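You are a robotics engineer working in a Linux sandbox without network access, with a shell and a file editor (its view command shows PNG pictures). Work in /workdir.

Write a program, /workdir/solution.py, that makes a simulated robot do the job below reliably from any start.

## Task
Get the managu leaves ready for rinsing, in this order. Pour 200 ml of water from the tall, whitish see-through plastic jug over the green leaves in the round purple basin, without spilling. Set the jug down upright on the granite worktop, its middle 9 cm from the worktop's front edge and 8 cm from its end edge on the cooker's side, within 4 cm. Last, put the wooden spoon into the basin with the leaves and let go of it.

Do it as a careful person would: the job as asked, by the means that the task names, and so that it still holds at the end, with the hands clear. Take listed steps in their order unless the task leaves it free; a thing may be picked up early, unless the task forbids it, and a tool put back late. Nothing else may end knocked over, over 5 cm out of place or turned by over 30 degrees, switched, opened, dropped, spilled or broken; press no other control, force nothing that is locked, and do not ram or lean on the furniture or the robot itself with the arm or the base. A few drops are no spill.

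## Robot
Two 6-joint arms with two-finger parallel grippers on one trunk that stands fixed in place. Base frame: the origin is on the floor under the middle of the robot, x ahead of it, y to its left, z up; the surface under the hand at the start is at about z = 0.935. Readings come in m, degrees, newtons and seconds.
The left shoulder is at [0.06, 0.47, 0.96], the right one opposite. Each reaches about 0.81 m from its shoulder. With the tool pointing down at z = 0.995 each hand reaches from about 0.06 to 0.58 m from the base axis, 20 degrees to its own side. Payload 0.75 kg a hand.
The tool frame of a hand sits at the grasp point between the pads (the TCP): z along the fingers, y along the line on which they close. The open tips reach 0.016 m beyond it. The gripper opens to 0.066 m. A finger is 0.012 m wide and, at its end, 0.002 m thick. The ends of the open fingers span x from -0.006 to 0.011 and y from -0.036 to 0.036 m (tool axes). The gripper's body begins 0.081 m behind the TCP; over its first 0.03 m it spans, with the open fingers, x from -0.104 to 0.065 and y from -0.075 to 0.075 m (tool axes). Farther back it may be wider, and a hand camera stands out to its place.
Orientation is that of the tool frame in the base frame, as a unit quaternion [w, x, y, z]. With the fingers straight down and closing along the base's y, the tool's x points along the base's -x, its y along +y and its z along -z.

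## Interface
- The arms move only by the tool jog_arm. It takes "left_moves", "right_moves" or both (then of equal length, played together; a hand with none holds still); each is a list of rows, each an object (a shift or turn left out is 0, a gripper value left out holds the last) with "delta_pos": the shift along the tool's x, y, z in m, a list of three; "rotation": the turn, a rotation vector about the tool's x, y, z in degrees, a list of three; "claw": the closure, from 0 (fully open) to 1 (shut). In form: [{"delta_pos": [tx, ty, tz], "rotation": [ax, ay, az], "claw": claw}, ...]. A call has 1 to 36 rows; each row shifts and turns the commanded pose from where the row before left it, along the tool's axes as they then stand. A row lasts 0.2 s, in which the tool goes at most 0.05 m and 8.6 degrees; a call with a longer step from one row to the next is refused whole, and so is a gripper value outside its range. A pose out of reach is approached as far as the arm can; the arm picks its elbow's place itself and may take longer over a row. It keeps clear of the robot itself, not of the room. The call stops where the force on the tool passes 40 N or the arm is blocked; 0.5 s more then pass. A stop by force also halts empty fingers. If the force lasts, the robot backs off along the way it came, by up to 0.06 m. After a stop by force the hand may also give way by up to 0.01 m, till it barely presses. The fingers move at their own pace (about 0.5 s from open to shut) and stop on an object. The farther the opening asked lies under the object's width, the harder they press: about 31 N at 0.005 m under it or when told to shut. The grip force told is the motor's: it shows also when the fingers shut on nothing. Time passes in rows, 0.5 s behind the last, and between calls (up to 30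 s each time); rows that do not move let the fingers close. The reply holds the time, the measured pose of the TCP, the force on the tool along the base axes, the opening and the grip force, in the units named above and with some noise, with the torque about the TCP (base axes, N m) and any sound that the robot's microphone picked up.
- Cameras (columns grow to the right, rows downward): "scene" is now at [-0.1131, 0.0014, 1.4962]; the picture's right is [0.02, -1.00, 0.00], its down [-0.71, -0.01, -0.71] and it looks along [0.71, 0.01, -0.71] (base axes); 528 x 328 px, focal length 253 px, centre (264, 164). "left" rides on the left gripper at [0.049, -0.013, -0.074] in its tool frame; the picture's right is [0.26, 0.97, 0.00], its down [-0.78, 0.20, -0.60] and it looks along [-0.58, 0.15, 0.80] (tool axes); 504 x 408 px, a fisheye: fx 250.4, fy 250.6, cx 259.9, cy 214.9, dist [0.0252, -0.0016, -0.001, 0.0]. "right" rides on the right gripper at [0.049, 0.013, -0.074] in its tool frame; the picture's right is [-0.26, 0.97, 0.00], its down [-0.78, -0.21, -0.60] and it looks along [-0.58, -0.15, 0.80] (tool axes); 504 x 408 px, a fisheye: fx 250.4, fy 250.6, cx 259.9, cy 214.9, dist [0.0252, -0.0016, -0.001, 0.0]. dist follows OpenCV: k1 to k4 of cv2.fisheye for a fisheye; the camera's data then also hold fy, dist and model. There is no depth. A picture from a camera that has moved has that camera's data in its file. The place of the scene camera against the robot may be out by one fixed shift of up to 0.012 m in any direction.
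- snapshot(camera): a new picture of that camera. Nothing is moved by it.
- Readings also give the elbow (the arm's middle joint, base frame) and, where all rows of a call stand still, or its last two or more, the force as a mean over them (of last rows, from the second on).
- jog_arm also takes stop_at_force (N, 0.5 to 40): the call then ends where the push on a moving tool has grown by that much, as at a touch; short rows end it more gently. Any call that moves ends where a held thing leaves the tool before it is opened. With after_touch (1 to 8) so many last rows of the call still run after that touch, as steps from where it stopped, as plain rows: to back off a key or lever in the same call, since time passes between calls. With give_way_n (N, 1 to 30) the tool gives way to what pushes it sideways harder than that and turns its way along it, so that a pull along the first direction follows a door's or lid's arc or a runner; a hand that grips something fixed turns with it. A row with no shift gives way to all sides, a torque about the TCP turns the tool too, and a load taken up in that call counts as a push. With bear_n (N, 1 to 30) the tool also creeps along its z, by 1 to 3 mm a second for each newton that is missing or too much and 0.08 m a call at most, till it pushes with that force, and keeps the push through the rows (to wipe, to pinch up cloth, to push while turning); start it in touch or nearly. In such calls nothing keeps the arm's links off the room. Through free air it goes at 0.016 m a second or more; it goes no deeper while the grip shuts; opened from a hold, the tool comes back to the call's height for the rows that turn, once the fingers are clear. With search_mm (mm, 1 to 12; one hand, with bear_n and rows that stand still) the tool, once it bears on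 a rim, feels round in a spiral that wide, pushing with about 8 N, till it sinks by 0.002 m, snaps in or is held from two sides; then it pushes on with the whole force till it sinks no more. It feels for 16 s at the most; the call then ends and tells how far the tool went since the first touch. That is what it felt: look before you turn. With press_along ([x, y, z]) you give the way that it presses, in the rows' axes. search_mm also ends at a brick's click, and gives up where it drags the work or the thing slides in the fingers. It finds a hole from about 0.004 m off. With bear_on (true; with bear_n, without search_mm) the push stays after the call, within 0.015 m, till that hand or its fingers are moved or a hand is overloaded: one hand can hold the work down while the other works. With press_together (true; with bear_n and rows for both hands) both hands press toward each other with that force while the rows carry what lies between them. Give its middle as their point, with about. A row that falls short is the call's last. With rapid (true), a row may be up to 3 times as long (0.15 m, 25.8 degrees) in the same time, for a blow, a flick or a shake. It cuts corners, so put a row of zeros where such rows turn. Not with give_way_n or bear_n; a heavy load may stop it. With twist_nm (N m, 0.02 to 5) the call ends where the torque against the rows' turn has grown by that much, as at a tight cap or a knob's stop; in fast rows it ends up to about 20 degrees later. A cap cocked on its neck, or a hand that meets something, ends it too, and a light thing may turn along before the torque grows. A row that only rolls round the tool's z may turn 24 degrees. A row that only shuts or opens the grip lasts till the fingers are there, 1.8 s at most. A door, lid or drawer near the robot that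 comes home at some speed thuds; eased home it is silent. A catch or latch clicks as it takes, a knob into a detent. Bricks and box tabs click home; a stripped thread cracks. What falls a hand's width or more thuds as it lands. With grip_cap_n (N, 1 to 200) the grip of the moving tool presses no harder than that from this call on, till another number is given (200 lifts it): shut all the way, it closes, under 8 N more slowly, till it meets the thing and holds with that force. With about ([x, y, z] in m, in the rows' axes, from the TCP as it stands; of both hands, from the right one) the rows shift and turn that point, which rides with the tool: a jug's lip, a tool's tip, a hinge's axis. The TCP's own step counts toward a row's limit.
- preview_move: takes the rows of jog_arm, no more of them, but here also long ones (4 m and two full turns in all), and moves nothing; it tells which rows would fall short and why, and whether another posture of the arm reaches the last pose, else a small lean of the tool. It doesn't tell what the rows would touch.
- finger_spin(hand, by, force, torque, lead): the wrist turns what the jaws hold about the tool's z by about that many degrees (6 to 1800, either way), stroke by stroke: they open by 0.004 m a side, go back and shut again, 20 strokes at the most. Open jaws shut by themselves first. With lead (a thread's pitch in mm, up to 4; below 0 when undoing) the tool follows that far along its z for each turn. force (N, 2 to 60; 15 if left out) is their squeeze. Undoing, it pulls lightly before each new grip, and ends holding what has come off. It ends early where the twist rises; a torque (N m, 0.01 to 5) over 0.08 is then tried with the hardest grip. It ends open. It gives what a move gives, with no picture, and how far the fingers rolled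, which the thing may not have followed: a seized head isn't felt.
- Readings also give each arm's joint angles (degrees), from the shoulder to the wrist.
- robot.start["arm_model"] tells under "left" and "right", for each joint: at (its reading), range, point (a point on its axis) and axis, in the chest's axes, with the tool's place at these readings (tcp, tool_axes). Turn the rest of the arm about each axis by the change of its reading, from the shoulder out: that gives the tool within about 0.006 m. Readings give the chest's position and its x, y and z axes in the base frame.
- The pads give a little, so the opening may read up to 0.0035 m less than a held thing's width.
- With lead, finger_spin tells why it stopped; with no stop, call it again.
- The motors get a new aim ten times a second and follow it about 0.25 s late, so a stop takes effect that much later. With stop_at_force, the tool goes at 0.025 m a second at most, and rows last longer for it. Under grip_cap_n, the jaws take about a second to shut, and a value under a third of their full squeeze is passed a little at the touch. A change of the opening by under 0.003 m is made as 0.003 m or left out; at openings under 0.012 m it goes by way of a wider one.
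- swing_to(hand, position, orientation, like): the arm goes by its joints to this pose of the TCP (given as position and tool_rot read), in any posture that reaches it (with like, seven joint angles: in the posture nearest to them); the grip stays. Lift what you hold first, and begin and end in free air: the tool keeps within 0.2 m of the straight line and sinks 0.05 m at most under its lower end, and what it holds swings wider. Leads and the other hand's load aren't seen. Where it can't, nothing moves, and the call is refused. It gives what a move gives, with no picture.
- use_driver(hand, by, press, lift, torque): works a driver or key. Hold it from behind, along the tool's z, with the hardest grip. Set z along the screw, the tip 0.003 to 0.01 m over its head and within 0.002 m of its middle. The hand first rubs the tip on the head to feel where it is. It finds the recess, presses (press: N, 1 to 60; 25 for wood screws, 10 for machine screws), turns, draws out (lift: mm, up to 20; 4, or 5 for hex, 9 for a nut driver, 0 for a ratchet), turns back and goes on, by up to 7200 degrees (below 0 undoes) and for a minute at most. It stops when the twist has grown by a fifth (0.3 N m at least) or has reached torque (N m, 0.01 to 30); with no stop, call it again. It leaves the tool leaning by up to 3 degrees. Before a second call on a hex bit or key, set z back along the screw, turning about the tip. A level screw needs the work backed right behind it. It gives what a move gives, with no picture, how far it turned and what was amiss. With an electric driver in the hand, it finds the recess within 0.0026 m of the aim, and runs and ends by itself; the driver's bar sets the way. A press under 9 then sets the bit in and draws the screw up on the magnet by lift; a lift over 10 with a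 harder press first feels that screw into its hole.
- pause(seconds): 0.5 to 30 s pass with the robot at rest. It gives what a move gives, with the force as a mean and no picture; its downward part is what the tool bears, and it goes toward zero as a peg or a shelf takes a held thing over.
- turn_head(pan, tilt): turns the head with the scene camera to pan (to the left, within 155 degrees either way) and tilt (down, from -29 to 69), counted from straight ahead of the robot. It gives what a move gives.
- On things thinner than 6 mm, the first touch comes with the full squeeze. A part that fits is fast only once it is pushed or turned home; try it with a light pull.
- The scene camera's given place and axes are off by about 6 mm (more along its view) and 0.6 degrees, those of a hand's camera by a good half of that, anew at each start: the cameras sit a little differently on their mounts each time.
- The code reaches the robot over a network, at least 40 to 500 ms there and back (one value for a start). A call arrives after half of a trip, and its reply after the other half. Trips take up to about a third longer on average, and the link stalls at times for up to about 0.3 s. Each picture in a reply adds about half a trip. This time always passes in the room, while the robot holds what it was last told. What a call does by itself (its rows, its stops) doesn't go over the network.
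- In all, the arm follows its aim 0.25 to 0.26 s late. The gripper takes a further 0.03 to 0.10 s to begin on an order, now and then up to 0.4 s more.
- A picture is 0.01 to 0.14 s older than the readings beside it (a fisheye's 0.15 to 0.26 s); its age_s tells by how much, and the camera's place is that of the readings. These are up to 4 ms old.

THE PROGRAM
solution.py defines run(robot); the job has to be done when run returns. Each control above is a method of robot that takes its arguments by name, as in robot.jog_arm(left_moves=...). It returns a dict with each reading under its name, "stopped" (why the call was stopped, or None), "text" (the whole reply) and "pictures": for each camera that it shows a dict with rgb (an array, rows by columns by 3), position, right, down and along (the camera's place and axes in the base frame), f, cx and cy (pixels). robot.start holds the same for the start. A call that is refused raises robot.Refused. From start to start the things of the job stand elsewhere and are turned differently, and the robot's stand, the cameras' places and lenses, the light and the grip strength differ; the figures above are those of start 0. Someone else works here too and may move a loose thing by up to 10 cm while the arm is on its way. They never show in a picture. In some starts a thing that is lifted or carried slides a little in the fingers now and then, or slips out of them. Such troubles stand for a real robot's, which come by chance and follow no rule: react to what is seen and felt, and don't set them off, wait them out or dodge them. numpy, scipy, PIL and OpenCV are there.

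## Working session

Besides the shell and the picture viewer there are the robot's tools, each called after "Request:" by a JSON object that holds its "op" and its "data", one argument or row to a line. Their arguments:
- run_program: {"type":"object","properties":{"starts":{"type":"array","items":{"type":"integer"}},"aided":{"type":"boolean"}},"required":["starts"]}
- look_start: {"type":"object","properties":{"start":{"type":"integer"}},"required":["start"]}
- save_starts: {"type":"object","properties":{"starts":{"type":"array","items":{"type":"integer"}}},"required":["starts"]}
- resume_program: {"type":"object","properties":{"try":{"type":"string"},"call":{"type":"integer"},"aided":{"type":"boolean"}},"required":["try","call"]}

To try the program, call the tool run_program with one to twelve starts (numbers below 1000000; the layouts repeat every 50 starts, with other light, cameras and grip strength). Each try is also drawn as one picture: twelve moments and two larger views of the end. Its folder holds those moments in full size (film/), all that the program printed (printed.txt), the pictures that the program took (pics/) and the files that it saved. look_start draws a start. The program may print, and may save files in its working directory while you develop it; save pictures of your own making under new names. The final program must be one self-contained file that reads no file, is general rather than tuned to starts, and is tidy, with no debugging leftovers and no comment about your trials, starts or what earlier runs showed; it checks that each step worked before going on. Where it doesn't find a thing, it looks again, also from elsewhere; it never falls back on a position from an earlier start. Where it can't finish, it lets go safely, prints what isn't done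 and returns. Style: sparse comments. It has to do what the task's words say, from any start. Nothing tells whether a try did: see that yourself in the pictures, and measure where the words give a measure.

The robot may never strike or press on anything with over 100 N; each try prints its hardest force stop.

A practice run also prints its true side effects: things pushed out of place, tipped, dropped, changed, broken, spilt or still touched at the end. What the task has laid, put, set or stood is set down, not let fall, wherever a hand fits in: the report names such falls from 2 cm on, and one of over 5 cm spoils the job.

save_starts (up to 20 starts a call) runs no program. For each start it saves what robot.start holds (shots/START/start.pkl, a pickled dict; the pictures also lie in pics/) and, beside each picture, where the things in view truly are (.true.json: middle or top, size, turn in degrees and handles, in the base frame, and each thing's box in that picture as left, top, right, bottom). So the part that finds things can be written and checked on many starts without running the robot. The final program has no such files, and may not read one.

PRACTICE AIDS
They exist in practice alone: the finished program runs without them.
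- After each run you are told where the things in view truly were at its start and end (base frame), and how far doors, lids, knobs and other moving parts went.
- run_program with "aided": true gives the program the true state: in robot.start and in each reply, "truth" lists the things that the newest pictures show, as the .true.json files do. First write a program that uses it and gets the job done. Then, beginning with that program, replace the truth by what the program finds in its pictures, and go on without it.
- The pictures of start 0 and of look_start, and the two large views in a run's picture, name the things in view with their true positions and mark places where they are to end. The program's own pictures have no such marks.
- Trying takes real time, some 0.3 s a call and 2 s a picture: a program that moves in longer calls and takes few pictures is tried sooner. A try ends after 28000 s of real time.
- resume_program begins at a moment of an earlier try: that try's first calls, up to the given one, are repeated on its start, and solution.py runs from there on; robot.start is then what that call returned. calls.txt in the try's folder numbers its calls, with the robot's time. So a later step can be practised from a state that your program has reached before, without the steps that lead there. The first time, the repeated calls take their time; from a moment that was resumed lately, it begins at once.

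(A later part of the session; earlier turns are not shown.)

```bash
cd /workdir; cat src/g_job.py
```

```text
# ---------------------------------------------------------------- the job

WATER = 200.0
GOAL = np.array([0.09, -0.08, 0.0])
LEANS = (0, 8, 16)
SPOON_EYES = (0.01, 0.08, 0.15, 0.22), (0.24, 0.3)
ATTEMPTS = 8


def eyes_round(middle, radii, heights, bearings=range(0, 360, 30)):
    radius, height, bearing = grid(radii, heights, bearings).T
    return middle + ring(radius, height, bearing)


def apart(a, b):
    return np.linalg.norm((a - b)[:2])


def tipped(jug, point, angle):
    """The jug tipped further by this angle about one of its points."""
    hinge = pose(apply(jug, point), rz(azimuth(jug[:3, 2])))
    return hinge @ pose(np.zeros(3), ry(angle)) @ inv(hinge) @ jug


class Job:
    """The left hand handles the jug while the right one watches; the right one handles the spoon."""

    def __init__(self, robot):
        self.robot, self.room = robot, Room()
        self.left, self.right = Arm(robot, "left", self.room), Arm(robot, "right", self.room)
        self.left.partner, self.right.partner = self.right, self.left
        self.scene_error = np.zeros(3)
        self.jug_grip = self.spoon_grip = None
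        self.full, self.poured = None, 0.0
        self.jug_fixed = self.at_jug = self.at_spoon = self.spoon_laid = False

    # ---- looking

    def scene(self, find, what):
        """What find makes of the scene camera's picture; the head is turned until it makes something of it."""
        for head in (None, (18, 48), (-18, 48), (0, 34), (0, 45)):
            if head:
                self.robot.turn_head(pan=head[0], tilt=head[1])
            found = find(View(self.robot.snapshot(camera="scene")["pictures"]["scene"]))
            if found is not None:
                return found
        raise Trouble(f"{what} is not in sight")

    def search(self, find, what, arm, near):
        """As scene; if that fails, a hand looks from above."""
        try:
            return self.scene(find, what)
        except Trouble:
            for view in arm.survey(near, eyes_round(near, (0.05, 0.15, 0.25), (0.34, 0.42)), 4):
                found = find(view)
                if found is not None:
                    return found
            raise

    def see_basin(self, view=None):
        """Note where the basin is, and tell how far it has moved; a hand's picture corrects the scene camera."""
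        room = self.room
        seen = self.scene(find_basin, "the basin")
        close = view and find_basin(view)
        if close is not None and apart(close, seen) < 0.05:
            self.scene_error = seen - close
        before, room.basin = room.basin, seen - self.scene_error
        return apart(before, room.basin)

    def check_basin(self):
        before = self.room.basin
        if self.see_basin() > 0.015:
            raise Trouble("the basin was moved")
        self.room.basin = before

    def look_round(self):
        """Rough places of the things from the scene camera, then both hands' calibration and the exact corner."""
        def find(view):
            found = find_basin(view), spot_jug(view), find_corner([view])
            return None if any(thing is None for thing in found) else found

        left, room = self.left, self.room
        room.basin, place, room.corner = self.scene(find, "the basin, the jug or the worktop's edge")
        room.jug, room.jug_doubt = pose(place), 0.03
        beside = np.array([room.corner[0] + 0.16, room.basin[1] - 0.24, TOP])
        list(self.right.survey(beside, eyes_round(beside, (0.05, 0.15), (0.24, 0.32)), 5))
        self.fix_on_jug(6)
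        corner = find_corner(left.calibration.views)
        for _ in range(3):
            if corner is not None and abs(corner[0] - room.corner[0]) < 0.06:
                room.corner = corner
            edges = room.corner + [[0, 0, 0], [0.15, 0, 0], [0, -0.2, 0], [-0.04, 0.06, 0]]
            left.watch(edges, eyes_round(room.corner + [0.01, -0.01, 0], [0.01], (0.33, 0.37), (0, 180)))
            corner = find_corner([left.look(calibrate=True)])
            if corner is not None and apart(corner, room.corner) < 0.025:
                room.corner = corner
                return
        raise Trouble("the worktop's corner is not in sight")

    def measure_jug(self, count=3):
        """The left camera measures the standing jug."""
        left, room = self.left, self.room
        views = []
        for _ in range(6):
            place, room.jug_doubt = room.jug[:3, 3], 0.08
            views += left.survey(place + 0.12 * UP, eyes_round(place, (0.08, 0.16, 0.24), (0.32, 0.37, 0.42)), count)
            jug, count = find_jug(views, place)
            if jug is None:
                left.travel(left.home)
                jug = pose(self.search(spot_jug, "the jug", left, room.corner + [0.18, -0.1, 0]))
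            room.jug = jug
            if count == 0:
                room.jug_doubt = 0.0
                return
        raise Trouble("the jug does not stand in sight")

    def fix_on_jug(self, count=3):
        """Measure the jug, with the right camera set to watch it and made to agree on its place."""
        room = self.room
        for _ in range(3):
            self.watch_jug(room.jug)
            watched = room.jug[:3, 3]
            self.measure_jug(count)
            if apart(watched, room.jug[:3, 3]) < 0.05:
                break
        self.right.calibration.align(self.see_standing(0.025), room.jug[:3, 3])
        self.jug_fixed = True

    def watch_jug(self, jug):
        eyes = eyes_round(jug[:3, 3], (0.32, 0.38, 0.44), (0.28, 0.34, 0.4), range(-140, -69, 10))
        self.right.watch(apply(jug, JUG_POINTS[::3] * [1.3, 1.3, 1.15]), eyes)

    def see_standing(self, off):
        """Where the right camera sees the standing jug, which may be about so far off its known place."""
        view = self.right.look()
        shifts = np.concatenate([[np.zeros(3)], ring(off, 0, np.arange(0, 360, 60.0))])
        jug, share = max((refit_standing(view, T) for T in shifted(self.room.jug, shifts)), key=lambda fit: fit[1])
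        if share < 0.62:
            raise self.right.unseen("the jug at its known place")
        return jug[:3, 3]

    def check_jug(self):
        if apart(self.see_standing(0.01), self.room.jug[:3, 3]) > 0.007:
            raise Trouble("the jug was moved")

    @property
    def held(self):
        return self.left.tool @ inv(self.jug_grip)

    def note_held(self, jug):
        self.jug_grip, self.room.jug = inv(jug) @ self.left.tool, jug

    def see_held(self):
        """Note how the jug now sits in the hand; tells whether it was seen."""
        self.check_hold()
        for jug, share in find_held(self.right.look(), self.held):
            if share > 0.62:
                self.note_held(jug)
                return True
        return False

    def check_hold(self):
        if not 0.007 < self.left.opening < 0.026:
            raise Trouble("the jug's handle is not between the fingers")

    # ---- taking the jug

    def goal(self):
        goal = self.room.corner + GOAL
        return goal + unit(goal - self.room.basin) * np.clip(0.225 - apart(goal, self.room.basin), 0, 0.02)

    def goal_poses(self):
        """The jug at its goal, turned in many ways."""
        return pose(self.goal(), rz(np.arange(-200.0, 0.0, 10.0))) @ pose(-JUG_MIDDLE)

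    def rate_grips(self):
        """A function that tells, for standing jugs, the ease of the whole job with each grip; and the best it can be."""
        left, room = self.left, self.room
        grips = [handle_grip(lean) for lean in LEANS]
        onward = [taking_ease(left, room, self.goal_poses(), grip).max() for grip in grips]
        if self.poured < WATER - 10:
            onward = np.minimum(onward, [plan_pour(left, room, grip)[0] for grip in grips])

        def rate(jugs):
            ease = np.array([np.minimum(taking_ease(left, room, jugs, grip), limit) for grip, limit in zip(grips, onward)])
            wrist_turns_over = np.array([left.calibration.readings(jugs @ grip)[:, 3] > 0 for grip in grips])
            return ease * np.where(wrist_turns_over, np.array([[0.65], [0.85], [1]]), np.array([[0.9], [1], [0.9]]))

        return rate, max(onward)

    def close_in(self, take, opening, stand_off):
        """Bring the left hand to this grip on the standing jug, and shut it."""
        left = self.left
        left.grip(opening)
        left.travel(left.calibration.readings(backed(take, stand_off)), check=self.check_jug)
        left.settle(backed(take, stand_off), 0.003)
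        self.at_jug, self.jug_fixed = True, False
        left.move(backed(take, 0.038), step=0.012)
        left.settle(backed(take, 0.038))
        self.check_jug()
        left.move(take, step=0.01)
        left.settle(take, 0.002, 2)
        left.grip(0)

    def leave_jug(self):
        left = self.left
        left.grip(0.034)
        self.jug_grip = None
        for _ in range(2):
            left.move(backed(left.tool, 0.04), step=0.012)
        self.at_jug = False
        left.grip(FULL_OPENING)

    def turn_jug(self, rate):
        """Take the jug by its rim and stand it so that its handle can be taken."""
        left, room = self.left, self.room
        here, goal = room.jug[:3, 3] * [1, 1, 0] + TOP * UP, self.goal()
        places = np.array([here, (here + goal) / 2, goal, goal + [0.06, 0, 0], goal + [0.12, 0, 0]])
        places = places[np.all((places - room.corner)[:, :2] * [1, -1] > 0.062, 1)]
        ease, grip, path = plan_turn(left, room, places, lambda jugs: rate(jugs).max(0))
        if ease < 0.1:
            raise Trouble("the jug cannot be turned to the hand")
        self.close_in(room.jug @ grip, RIM_OPENING, 0.06)
        grip = inv(room.jug) @ left.tool
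        left.move(path[0] @ grip, step=0.006)
        try:
            left.move(*(path[1:] @ grip), step=0.012, turn=4)
        finally:
            room.jug = left.tool @ inv(grip)
            left.move(shifted(left.tool, (TOP - 0.002 - room.jug[2, 3]) * UP), step=0.005, rest=2)
            room.jug[2, 3] = TOP
        self.leave_jug()

    def take_jug(self):
        """Hold the jug by its handle, a little above the worktop."""
        left, room = self.left, self.room
        for turns in range(3):
            if not self.jug_fixed:
                self.fix_on_jug()
            self.see_basin(self.right.look())
            rate, top = self.rate_grips()
            ease = rate(room.jug[None])[:, 0]
            if ease.max() > (0.5, 0.25, -99)[turns] * top:
                break
            self.turn_jug(rate)
        if ease.max() < 0.05:
            raise Trouble("the jug's handle is out of reach")
        self.close_in(room.jug @ handle_grip(LEANS[np.argmax(ease)]), HANDLE_OPENING, STAND_OFF)
        self.check_hold()
        self.jug_grip = inv(room.jug) @ left.tool
        left.move(shifted(left.tool, (HOVER + 0.015) * UP), step=0.006, rest=3)
        if not self.see_held():
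            raise self.right.unseen("the jug in the hand")

    def carry(self, ends):
        ease, path = plan_carry(self.left, self.room, self.held, ends, self.jug_grip)
        if ease < 0.05:
            raise Trouble("there is no free way for the jug")
        self.left.move(*(path[1:] @ self.jug_grip), step=0.012, turn=3, rest=2)
        self.room.jug = self.held
        return path[-1]

    # ---- pouring

    def tip(self, spot, bearing, to, **pace):
        """Tip the jug along its way, from the tilt that it has to this one."""
        now = tilt_of(self.held)
        self.left.move(*(pouring(spot, bearing, np.linspace(now, to, 2 + int(abs(to - now) / 5))[1:]) @ self.jug_grip), **pace)

    def tip_back(self):
        """End the flow by raising the spout."""
        left, room = self.left, self.room
        angles = np.linspace(0, min(50 - tilt_of(self.held), 0), 7)[1:]
        ways = [np.array([tipped(self.held, pivot, a) for a in angles]) for pivot in np.linspace(0.8 * LIP, JUG_FOOT * heading(0), 4)]
        way = max(ways, key=lambda jugs: min(left.ease(jugs @ self.jug_grip, room.gap_without_jug, 0.02), jug_ease(room, jugs) / 2))
        left.move(*(way @ self.jug_grip), step=0.015, turn=3, rest=5)
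        self.room.jug = self.held

    def see_water(self, volumes):
        """The millilitres in the tilted jug."""
        self.check_hold()
        for _ in range(3):
            view = self.right.look()
            for jug, _ in find_held(view, self.held):
                jug, volume, share = read_water(view, jug, volumes[volumes > 0])
                if share > 0.68:
                    self.note_held(jug)
                    return volume
            self.robot.pause(seconds=1)
        raise self.right.unseen("the water in the jug")

    def gauge_water(self, spot, bearing):
        """Tip the jug nearly as far as it keeps its water, and tell how much that is."""
        readings, volumes, tilt = [], np.arange(10, 650, 12), 65
        for _ in range(8):
            self.tip(spot, bearing, tilt, step=0.008, turn=1.5, rest=8)
            self.check_basin()
            volume = self.see_water(volumes)
            if tilt_of(self.held) > 62:
                readings.append(volume)
                volumes = volume + np.arange(-60, 61, 10)
            if len(readings) >= 4 and np.ptp(readings[-4:]) < 30:
                return np.mean(readings[-4:])
            onset = tilt_to_keep(volume)
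            tilt = max(min((tilt_of(self.held) + onset) / 2, onset - 2), 65)
        raise Trouble("the water in the jug cannot be measured")

    def pour(self):
        left, room = self.left, self.room
        if self.jug_grip is None:
            self.take_jug()
        self.see_basin()
        ease, spot, bearing = plan_pour(left, room, self.jug_grip)
        if ease < 0.05:
            raise Trouble("the basin is out of reach")
        jugs = pouring(spot, bearing, np.array([65.0, 75.0, 85.0]))
        eyes = eyes_round(apply(jugs[0], LIP), (0.14, 0.17, 0.2), (0.16, 0.19), bearing + np.arange(-16, 17, 8))
        mouth = apply(jugs, rim_points(np.arange(0, 360, 20.0))).reshape(-1, 3)
        self.right.watch(mouth, eyes, left.body(left.calibration.readings(jugs @ self.jug_grip)))
        self.carry(pouring(spot, bearing, np.array([tilt_of(self.held) * (tilt_of(self.held) > 20)])))
        for tilt in (20, 38, 52):
            if tilt > tilt_of(self.held):
                self.check_basin()
                self.tip(spot, bearing, tilt, step=0.012, turn=2.5, rest=4)
                self.see_held()
        volume = self.gauge_water(spot, bearing)
        self.full = self.full or volume
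        for _ in range(30):
            self.poured = self.full - volume
            if self.poured > WATER - 4:
                return self.tip_back()
            self.check_basin()
            portion = min(0.6 * (WATER - self.poured) + 3, 45)
            turn = tilt_to_keep(volume - portion) - tilt_to_keep(max(capacity(self.held) - 15, volume))
            if tilt_of(self.held) > LAST_TILT:
                break
            left.move(tipped(self.held, LIP, np.clip(turn, 0.15, 2.5)) @ self.jug_grip, step=0.004, turn=0.4, rest=18)
            volume = self.see_water(volume + np.arange(-100, 21, 10))
        raise Trouble("no more water comes out of the jug")

    # ---- setting the jug down

    def set_jug_down(self):
        left, room = self.left, self.room
        self.see_basin()
        goals = self.goal_poses()
        ease = taking_ease(left, room, goals, self.jug_grip)
        goal = shifted(self.carry(shifted(goals[ease > min(0.8, ease.max() - 0.1)], HOVER * UP)), -HOVER * UP)
        self.watch_jug(goal)
        for height in (0.016, 0.01, -0.001):
            if not self.see_held():
                raise self.right.unseen("the jug in the hand")
            goal[:3, :3] = rz(azimuth(self.held[:3, 0]))
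            left.move(shifted(goal, height * UP) @ self.jug_grip, step=0.004, turn=1, rest=3)
        self.see_held()
        if self.held[2, 3] > TOP + 0.008:
            left.move(shifted(left.tool, (TOP - self.held[2, 3]) * UP), step=0.004, rest=3)
        room.jug = goal
        self.leave_jug()

    def jug_in_place(self):
        self.measure_jug()
        return apart(apply(self.room.jug, JUG_MIDDLE), self.goal()) < 0.02

    def place_jug(self):
        if self.jug_grip is None and not self.jug_in_place():
            self.take_jug()
        if self.jug_grip is not None:
            self.set_jug_down()
        if not self.jug_in_place():
            raise Trouble("the jug does not stand at its place")
        self.left.travel(self.left.home)

    # ---- the spoon

    def measure_spoon(self):
        right, room = self.right, self.room
        places = [[0.04, -0.21, 0], [0, 0, 0], [0.1, -0.3, 0], [-0.05, -0.15, 0]][int(self.spoon_in_basin()):]
        right.grip(FULL_OPENING)
        right.watch(room.basin + ring(BASIN_RIM, BASIN_HEIGHT, np.arange(0, 360, 30.0)),
                    eyes_round(room.basin, (0.2, 0.28), (0.3, 0.36)))
        self.see_basin(right.look(calibrate=True))
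        views = right.calibration.views
        for place in room.basin + places:
            list(right.survey(place, eyes_round(place, *SPOON_EYES), 2))
            spoon = find_spoon(views[-3:], room.corner)
            if spoon is not None:
                right.watch(apply(spoon, SPOON_POINTS), eyes_round(spoon[:3, 3], *SPOON_EYES))
                right.look(calibrate=True)
                spoon = find_spoon(views[-4:], room.corner)
            if spoon is not None:
                room.spoon = spoon
                return room.map_free(views[-10:])
        raise Trouble("the spoon is not in sight")

    def low_clearance(self, q):
        def gap(points):
            return np.min([room.low_hand_gap(points), points[..., 2] - TOP, cloud_gap(points, apply(room.spoon, SPOON_POINTS))], 0)

        room = self.room
        return self.right.clearance(q, gap, SPOON_OPENING)

    def holds_spoon(self):
        return 0.005 < self.right.opening < 0.02

    def take_spoon(self, grip):
        right, room = self.right, self.room
        right.grip(SPOON_OPENING)
        right.travel(right.calibration.readings(backed(room.spoon @ grip, 0.055)), self.low_clearance)
        self.at_spoon = True
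        for before in (0.05, 0.022):
            right.settle(backed(room.spoon @ grip, before), 0.002)
            view = right.look()
            spoon = fit_spoon([view], room.corner, room.spoon, [0.015, 0.004, 0, 0, 0, 1.5], grip[:3, 3])
            if not shows_spoon(view, room.corner, spoon) or apart(spoon[:3, 3], room.spoon[:3, 3]) > 0.025:
                raise Trouble("the spoon is not where it was")
            room.spoon = spoon
        take, self.spoon_laid = room.spoon @ grip, False
        if lies_flat(room.spoon):
            right.move(shifted(take, (0.006 + SPOON_OPENING / 2 * abs(take[2, 1])) * UP), step=0.005)
            right.press_down([{}] * 7 + [claw(0.02)] * 6 + [claw(0.014)] * 6 + [claw(0)] * 4, 3)
        else:
            right.settle(backed(take, -np.clip(backed(take, -0.016)[2, 3] - TOP, 0, 0.008)), 0.002)
            right.grip(0)
        self.spoon_grip = grip if lies_flat(room.spoon) else inv(room.spoon) @ right.tool
        right.settle(shifted(take, LIFT), 0.008)
        if not self.holds_spoon():
            raise Trouble("the fingers missed the spoon")

    def lay_spoon(self, spoon):
        right, room = self.right, self.room
        ease, path = plan_spoon_way(right, room, right.tool @ inv(self.spoon_grip), shifted(spoon, LIFT), self.spoon_grip)
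        if ease < 0:
            raise Trouble("there is no free way for the spoon")
        right.follow(path, step=0.018, turn=5)
        right.settle(shifted(spoon, 0.02 * UP) @ self.spoon_grip, 0.003)
        self.check_basin()
        right.move(shifted(spoon, (-0.001 if lies_flat(spoon) else 0.005) * UP) @ self.spoon_grip, step=0.005, rest=3)
        if not self.holds_spoon():
            raise Trouble("the spoon slipped out of the fingers")
        room.spoon, self.spoon_laid = spoon, True
        self.leave_spoon()

    def leave_spoon(self):
        right = self.right
        right.grip(0.026)
        self.spoon_grip = None
        right.settle(backed(right.tool, 0.05), 0.015)
        self.at_spoon = False
        right.travel(right.home, self.low_clearance)

    def spoon_in_basin(self):
        self.see_basin()
        return self.scene(lambda view: wood_in_basin(view, self.room.basin), "the basin") > 8e-4

    def put_spoon_in(self):
        right, room = self.right, self.room
        for _ in range(4):
            better = None
            if self.spoon_grip is None:
                right.travel(right.home)
                if self.spoon_laid and self.spoon_in_basin():
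                    return
                self.measure_spoon()
                if room.in_basin(room.spoon):
                    print("The spoon slipped out of the fingers and fell the last part of its way into the basin.")
                    return right.travel(right.home)
                grip, better = plan_spoon(right, room)
                if grip is None:
                    raise Trouble("the spoon is out of reach")
                self.take_spoon(grip)
            self.see_basin()
            ease, spoons = laying_ease(right, room, self.spoon_grip[None])
            self.lay_spoon(better if better is not None else spoons[0] if ease[0] > 0.03 else room.spoon)
        raise Trouble("the spoon does not stay in the basin")

    # ---- when a step fails

    def recover(self):
        """End any flow, and draw back a hand that holds nothing."""
        if self.jug_grip is not None:
            self.left.grip(0)
            if 0.007 < self.left.opening < 0.026:
                self.tip_back()
            else:
                self.room.jug = pose(self.held[:3, 3] * [1, 1, 0] + TOP * UP)
                self.leave_jug()
        elif self.at_jug:
            self.leave_jug()
        self.jug_fixed = False
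        if self.spoon_grip is not None:
            self.right.grip(0)
        if self.at_spoon and (self.spoon_grip is None or not self.holds_spoon()):
            self.leave_spoon()

    def let_go(self):
        """Put down what is still held."""
        if self.jug_grip is not None:
            self.set_jug_down()
        if self.spoon_grip is not None:
            self.lay_spoon(self.room.spoon)


def run(robot):
    job = Job(robot)

    def attempt(step, times):
        for _ in range(times):
            try:
                step()
                return True
            except (Trouble, robot.Refused) as trouble:
                print(f"Setback: {trouble}.")
                if step != job.recover:
                    attempt(job.recover, 2)
        return False

    steps = [(job.look_round, "find the things"), (job.pour, "pour 200 ml of water over the leaves"),
             (job.place_jug, "set the jug down at its place"), (job.put_spoon_in, "put the spoon into the basin")]
    for k, (step, _) in enumerate(steps):
        if not attempt(step, ATTEMPTS):
            attempt(job.let_go, 3)
            print(f"Not done: {'; '.join(name for _, name in steps[k:])}. About {job.poured:.0f} ml were poured.")
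            return
    print(f"Done: about {job.poured:.0f} ml poured, the jug at its place, the spoon in the basin.")
```

```bash
cd /workdir; cat src/a_geom.py src/b_calib.py
```

```text
"""Pour 200 ml of water over the leaves, set the jug down, put the spoon into the basin."""
import itertools

import cv2
import numpy as np
from scipy.ndimage import gaussian_filter1d, map_coordinates
from scipy.spatial import cKDTree
from scipy.spatial.transform import Rotation

TOP = 0.935
UP = np.array([0.0, 0.0, 1.0])


class Trouble(Exception):
    """A step that did not work."""


# ---------------------------------------------------------------- geometry

def unit(v):
    v = np.asarray(v, float)
    return v / np.maximum(np.linalg.norm(v, axis=-1, keepdims=True), 1e-12)


def rot(vec):
    return Rotation.from_rotvec(np.array(vec, float), degrees=True).as_matrix()


def rotvec(R):
    return Rotation.from_matrix(R).as_rotvec(degrees=True)


def about(axis, angle):
    a = np.radians(angle)
    i, j = (axis + 1) % 3, (axis + 2) % 3
    R = np.zeros(np.shape(a) + (3, 3))
    R[..., axis, axis] = 1
    R[..., i, i] = R[..., j, j] = np.cos(a)
    R[..., j, i] = np.sin(a)
    R[..., i, j] = -np.sin(a)
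    return R


def rx(angle):
    return about(0, angle)


def ry(angle):
    return about(1, angle)


def rz(angle):
    return about(2, angle)


def heading(angle):
    return rz(angle)[..., 0]


def azimuth(v):
    return np.degrees(np.arctan2(v[..., 1], v[..., 0]))


def wrap(angle):
    return (angle + 180.0) % 360.0 - 180.0


def frame(z, x):
    """Axes with this z, and their x as near as may be to this x."""
    z = unit(z)
    x = unit(x - z * np.sum(z * x, -1, keepdims=True))
    return np.stack([x, np.cross(z, x), np.broadcast_to(z, x.shape)], -1)


def pose(p, R=np.eye(3)):
    p = np.asarray(p, float)
    T = np.zeros(np.broadcast_shapes(p.shape[:-1], R.shape[:-2]) + (4, 4))
    T[..., :3, :3], T[..., :3, 3], T[..., 3, 3] = R, p, 1
    return T


def inv(T):
    return np.linalg.inv(T)


def apply(T, points):
    return points @ np.swapaxes(T[..., :3, :3], -1, -2) + (T[..., None, :3, 3] if np.ndim(points) > 1 else T[..., :3, 3])


def shifted(T, by):
    return pose(by) @ T


def nudged(T, x):
    """T shifted by x[:3] and turned about its origin by x[3:], in base axes."""
    return pose(T[:3, 3] + x[:3], rot(x[3:6]) @ T[:3, :3])


def between(A, B, step=0.02, turn=4.0):
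    """Poses on the straight way from A to B, A left out."""
    v = rotvec(B[:3, :3] @ A[:3, :3].T)
    d = B[:3, 3] - A[:3, 3]
    n = int(max(np.linalg.norm(d) / step, np.linalg.norm(v) / turn)) + 1
    t = np.arange(1, n + 1)[:, None] / n
    return pose(A[:3, 3] + t * d, rot(t * v) @ A[:3, :3])


def tilt_of(T):
    return np.degrees(np.arccos(np.clip(T[2, 2], -1, 1)))


def ring(radius, z, angles):
    return heading(angles) * np.reshape(radius, (-1, 1)) + UP * np.reshape(z, (-1, 1))


def grid(*axes):
    return np.array(list(itertools.product(*axes)), float)


# ---------------------------------------------------------------- arm kinematics

LOW = np.array([-175.0, -75, 22, -175, 8, -175])
HIGH = np.array([175.0, 70, 160, 175, 126, 175])
ELBOW_OFFSET, UPPER_ARM, FOREARM, HAND_LENGTH, STRETCH = 0.0596, 0.3, 0.3, 0.1997, 0.604
SIGN = {"left": -1, "right": 1}


def shoulder(side):
    return np.array([0.06, -0.47 * SIGN[side], 0.96])


def links(side, q):
    """Tool pose, elbow and wrist for joint angles q."""
    s = SIGN[side]
    base = rz(s * q[..., 0])
    elbow = shoulder(side) + base @ ry(q[..., 1]) @ [ELBOW_OFFSET, 0, UPPER_ARM]
    fore = base @ ry(q[..., 1] + q[..., 2])
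    wrist = elbow + FOREARM * fore[..., 2]
    R = fore @ rz(s * q[..., 3]) @ ry(q[..., 4]) @ rz(s * q[..., 5])
    return pose(wrist + HAND_LENGTH * R[..., 2], R), elbow, wrist


def forward(side, q):
    return links(side, q)[0]


def inverse(side, T):
    """Joint angles with the elbow up and the wrist bent forward; NaN if well out of reach."""
    s = SIGN[side]
    w = T[..., :3, 3] - HAND_LENGTH * T[..., :3, 2] - shoulder(side)
    far, upper = np.linalg.norm(w, axis=-1), np.hypot(ELBOW_OFFSET, UPPER_ARM)
    d = np.where((far > 0.05) & (far < STRETCH + 0.03), np.minimum(far, STRETCH), np.nan)
    bend = np.degrees(np.arccos((d * d - upper ** 2 - FOREARM ** 2) / (2 * upper * FOREARM)))
    lean = np.degrees(np.arccos(w[..., 2] / far) - np.arccos((d * d + upper ** 2 - FOREARM ** 2) / (2 * upper * d)))
    lift = lean - np.degrees(np.arctan2(ELBOW_OFFSET, UPPER_ARM))
    M = np.swapaxes(rz(azimuth(w)) @ ry(lean + bend), -1, -2) @ T[..., :3, :3]
    return np.stack([s * azimuth(w), lift, lean + bend - lift, s * azimuth(M[..., 2]),
                     np.degrees(np.arccos(np.clip(M[..., 2, 2], -1, 1))),
                     s * np.degrees(np.arctan2(M[..., 2, 1], -M[..., 2, 0]))], -1)


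def joint_margin(q):
    """Degrees left to the joints' ends, to a stretched elbow, to a straight wrist and to a wrist over the shoulder."""
    rolls = (HIGH - np.abs(q))[..., 3::2] * np.sin(np.radians(np.minimum(q[..., 4:5], 90)))
    lift, fore = np.radians(q[..., 1:2]), np.radians(q[..., 1:2] + q[..., 2:3])
    reach = ELBOW_OFFSET * np.cos(lift) + UPPER_ARM * np.sin(lift) + FOREARM * np.sin(fore)
    room = np.concatenate([q - LOW, HIGH - q, rolls, 400 * (reach - 0.035)], -1)
    return np.nan_to_num(room.min(-1), nan=-99.0)


# ---------------------------------------------------------------- pictures

class View:
    """A picture with its camera; T is the best known pose of the camera."""

    def __init__(self, data):
        self.rgb = np.ascontiguousarray(data["rgb"])
        self.told = pose(data["position"], frame(data["along"], np.array(data["right"], float)))
        self.T = self.told
        self.focal = np.array([data["f"], data.get("fy", data["f"])], float)
        self.centre = np.array([data["cx"], data["cy"]], float) - 0.5
        self.dist = data["dist"] if data.get("model") == "fisheye" else None
        self.soft = cv2.GaussianBlur(self.rgb.astype(np.float32), (0, 0), 0.7)
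        self.white = self.soft.min(-1)
        self.log = np.log(self.soft + 8)
        self.tint = 600 * (self.log[..., 1] - self.log[..., 0])
        self.purple = self.log @ np.float32([50, -100, 50])
        orange = self.log @ np.float32([100, 0, -100])
        orange -= np.median(orange[np.abs(orange) < 30])
        self.wood = np.clip(np.minimum(30 - np.abs(orange - 54), -self.tint / 6) / 12, -1, 1)
        self.seen = np.pad(np.ones(np.array(self.white.shape) - 6, np.uint8), 3)
        if self.dist is not None:
            rows, columns = np.indices(self.seen.shape)
            self.seen[np.hypot(columns - self.centre[0], rows - self.centre[1]) > 1.1 * self.focal[0]] = 0

    @property
    def eye(self):
        return self.T[:3, 3]

    def stretch(self, angle):
        a, k = angle * angle, self.dist
        return 1 + a * (k[0] + a * (k[1] + a * (k[2] + a * k[3])))

    def project(self, points):
        X = (points - self.eye) @ self.T[:3, :3]
        if self.dist is None:
            return X[..., :2] / np.maximum(X[..., 2:], 1e-3) * self.focal + self.centre
        angle = np.arctan2(np.hypot(X[..., :1], X[..., 1:2]), X[..., 2:])
        return unit(X[..., :2]) * angle * self.stretch(angle) * self.focal + self.centre

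    def rays(self, pixels):
        """Directions in the camera's own axes."""
        xy = (pixels - self.centre) / self.focal
        if self.dist is None:
            return unit(np.concatenate([xy, np.ones_like(xy[..., :1])], -1))
        angle = bent = np.linalg.norm(xy, axis=-1, keepdims=True)
        for _ in range(5):
            angle = bent / self.stretch(angle)
        return np.concatenate([unit(xy) * np.sin(angle), np.cos(angle)], -1)

    def hide(self, solids):
        """Leave out of the picture what lies behind these sets of points."""
        for points in solids:
            lines = np.linspace(0, 1, 5)[:, None, None, None] * (points[:, None] - points) + points
            hull = cv2.convexHull(np.round(self.project(lines.reshape(-1, 3))).astype(np.int32))
            cv2.fillConvexPoly(self.seen, hull, 0)
            cv2.polylines(self.seen, [hull], True, 0, 12)

    def inside(self, pixels):
        column, row = np.moveaxis(np.clip(np.nan_to_num(pixels), 0, np.array(self.seen.shape[::-1]) - 1).astype(int), -1, 0)
        return self.seen[row, column] > 0

    def sample(self, image, pixels):
        if image.ndim == 3:
            return np.stack([self.sample(image[..., k], pixels) for k in range(image.shape[2])], -1)
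        return map_coordinates(image, [pixels[..., 1], pixels[..., 0]], order=1, mode="nearest")

    def plan(self, xs, ys, z=TOP):
        """The picture laid onto a level plane, rows along x, and where that is seen."""
        X, Y = np.meshgrid(xs, ys, indexing="ij")
        px = self.project(np.dstack([X, Y, np.full_like(X, z)])).astype(np.float32)
        return cv2.remap(self.rgb, px[..., 0], px[..., 1], cv2.INTER_CUBIC), self.inside(px)


# ---------------------------------------------------------------- calibration on the granite's speckles

def speckles(view):
    """Features of the worktop: their places in plan, their rays and their descriptors."""
    step = 0.001
    xs = np.arange(-0.35, 0.4, step) + view.eye[0]
    ys = np.arange(-0.4, 0.4, step) + view.eye[1]
    flat, seen = view.plan(xs, ys)
    far = np.hypot(xs[:, None] - view.eye[0], ys - view.eye[1])
    colour = cv2.blur(flat, (15, 15)).astype(float) + 1
    plain = (colour.min(-1) > 0.68 * colour.max(-1)) & (far < 2.6 * (view.eye[2] - TOP))
    mask = cv2.erode((seen & plain).astype(np.uint8), np.ones((7, 7), np.uint8))
    keys, descriptors = cv2.SIFT_create(1500, contrastThreshold=0.025).detectAndCompute(flat[..., 1].copy(), mask)
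    small = [i for i, k in enumerate(keys) if k.size < 12]
    if len(small) < 12:
        return None
    places = np.array([[xs[0] + keys[i].pt[1] * step, ys[0] + keys[i].pt[0] * step, TOP] for i in small])
    return places[:, :2], unit((places - view.eye) @ view.T[:3, :3]), descriptors[small]


def common_rays(a, b):
    if a is None or b is None:
        return None
    pairs = np.array([[m.queryIdx, m.trainIdx] for m, n in cv2.BFMatcher().knnMatch(a[2], b[2], k=2)
                      if m.distance < 0.8 * n.distance], int).reshape(-1, 2)
    pairs = pairs[np.linalg.norm(a[0][pairs[:, 0]] - b[0][pairs[:, 1]], axis=1) < 0.09]
    if len(pairs) < 15:
        return None
    _, good = cv2.findHomography(a[0][pairs[:, 0]], b[0][pairs[:, 1]], cv2.RANSAC, 0.0012)
    if good is None or good.sum() < 15:
        return None
    pairs = pairs[good.ravel() > 0]
    pairs = pairs[np.argsort(a[0][pairs[:, 0]].sum(1))][::1 + len(pairs) // 40]
    return a[1][pairs[:, 0]], b[1][pairs[:, 1]]


class Calibration:
    """Joint offsets, a shift and the camera's seat, fitted so that the hand's pictures of the worktop agree."""

    SPREAD = np.array([1.0, 0.5, 0.5, 3.5, 3.5, 4.0] + [0.004] * 3 + [0.004] * 3 + [0.4] * 3)
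    PLAY = np.array([0.0015] * 3 + [0.3] * 3)

    def __init__(self, side, home, camera):
        self.side = side
        self.home = inverse(side, home)
        self.mount = inv(home) @ camera
        self.x, self.expected = np.zeros(15), np.zeros(15)
        self.views, self.joints, self.features, self.play, self.matches = [], [], [], [], []

    def shift(self, x):
        return x[6:9] + (forward(self.side, self.home) - forward(self.side, self.home + x[:6]))[:3, 3]

    def tool(self, q, x=None):
        """The true tool pose at the readings q."""
        x = self.x if x is None else x
        return shifted(forward(self.side, q + x[:6]), self.shift(x))

    def readings(self, T):
        """The joint readings at which the tool truly is at T."""
        return inverse(self.side, shifted(T, -self.shift(self.x))) - self.x[:6]

    def seat(self, x=None):
        return nudged(self.mount, (self.x if x is None else x)[9:])

    def cameras(self, x):
        T = self.tool(np.array(self.joints), x[:15]) @ self.seat(x[:15])
        play = x[15:].reshape(-1, 6)
        return pose(T[:, :3, 3] + play[:, :3], rot(play[:, 3:]) @ T[:, :3, :3])

    def place(self, view):
        view.T = self.tool(inverse(self.side, view.told @ inv(self.mount))) @ self.seat()
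        return view

    def align(self, seen, known):
        """Turn and shift the whole arm, which the worktop cannot tell, so that a place is seen where it is known to be."""
        pivot = self.tool(self.home)[:3, 3]
        turn = wrap(azimuth(known - pivot) - azimuth(seen - pivot))
        change = np.zeros(15)
        change[0], change[6:8] = SIGN[self.side] * turn, (known - pivot - rz(turn) @ (seen - pivot))[:2]
        self.x, self.expected = self.x + change, self.expected + change

    def add(self, view):
        """Take a picture into the fit; tells whether it shares speckles with an earlier one."""
        self.place(view)
        features = speckles(view)
        found = [(i, len(self.views), common_rays(other, features)) for i, other in enumerate(self.features)]
        found = sorted((m for m in found if m[2] is not None), key=lambda m: -len(m[2][0]))[:5]
        self.views.append(view)
        self.joints.append(inverse(self.side, view.told @ inv(self.mount)))
        self.features.append(features)
        self.play.append(np.zeros(6))
        self.matches += found
        if found:
            self.solve()
        return bool(found)

    def solve(self):
        first, second = (np.concatenate([[m[k]] * len(m[2][0]) for m in self.matches]) for k in (0, 1))
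        rays_a, rays_b = (np.concatenate([m[2][k] for m in self.matches]) for k in (0, 1))
        spread = np.concatenate([self.SPREAD] + [self.PLAY] * len(self.views))

        def misfit(u):
            T = self.cameras(u * spread)
            d = np.einsum("nij,nj->ni", T[first, :3, :3], rays_a)
            spot = T[first, :3, 3] + d * (TOP - T[first, 2:3, 3]) / d[:, 2:]
            return (unit(spot - T[second, :3, 3]) - np.einsum("nij,nj->ni", T[second, :3, :3], rays_b)) / 0.002

        u = np.concatenate([self.x] + self.play) / spread
        prior = np.concatenate([self.expected, np.zeros(6 * len(self.views))]) / spread
        for tolerance in (30, 8, 3, 1.5, 1.5):
            r = misfit(u)
            weight = np.repeat(1 / (1 + (r ** 2).sum(1) / tolerance ** 2), 3)
            J = np.array([(misfit(u + 1e-3 * e) - r).ravel() / 1e-3 for e in np.eye(len(u))])
            u = u - np.linalg.solve((J * weight) @ J.T + np.eye(len(u)), (J * weight) @ r.ravel() + u - prior)
        x = u * spread
        self.x, self.play = x[:15], list(x[15:].reshape(-1, 6))
        for view, T in zip(self.views, self.cameras(x)):
            view.T = T
```

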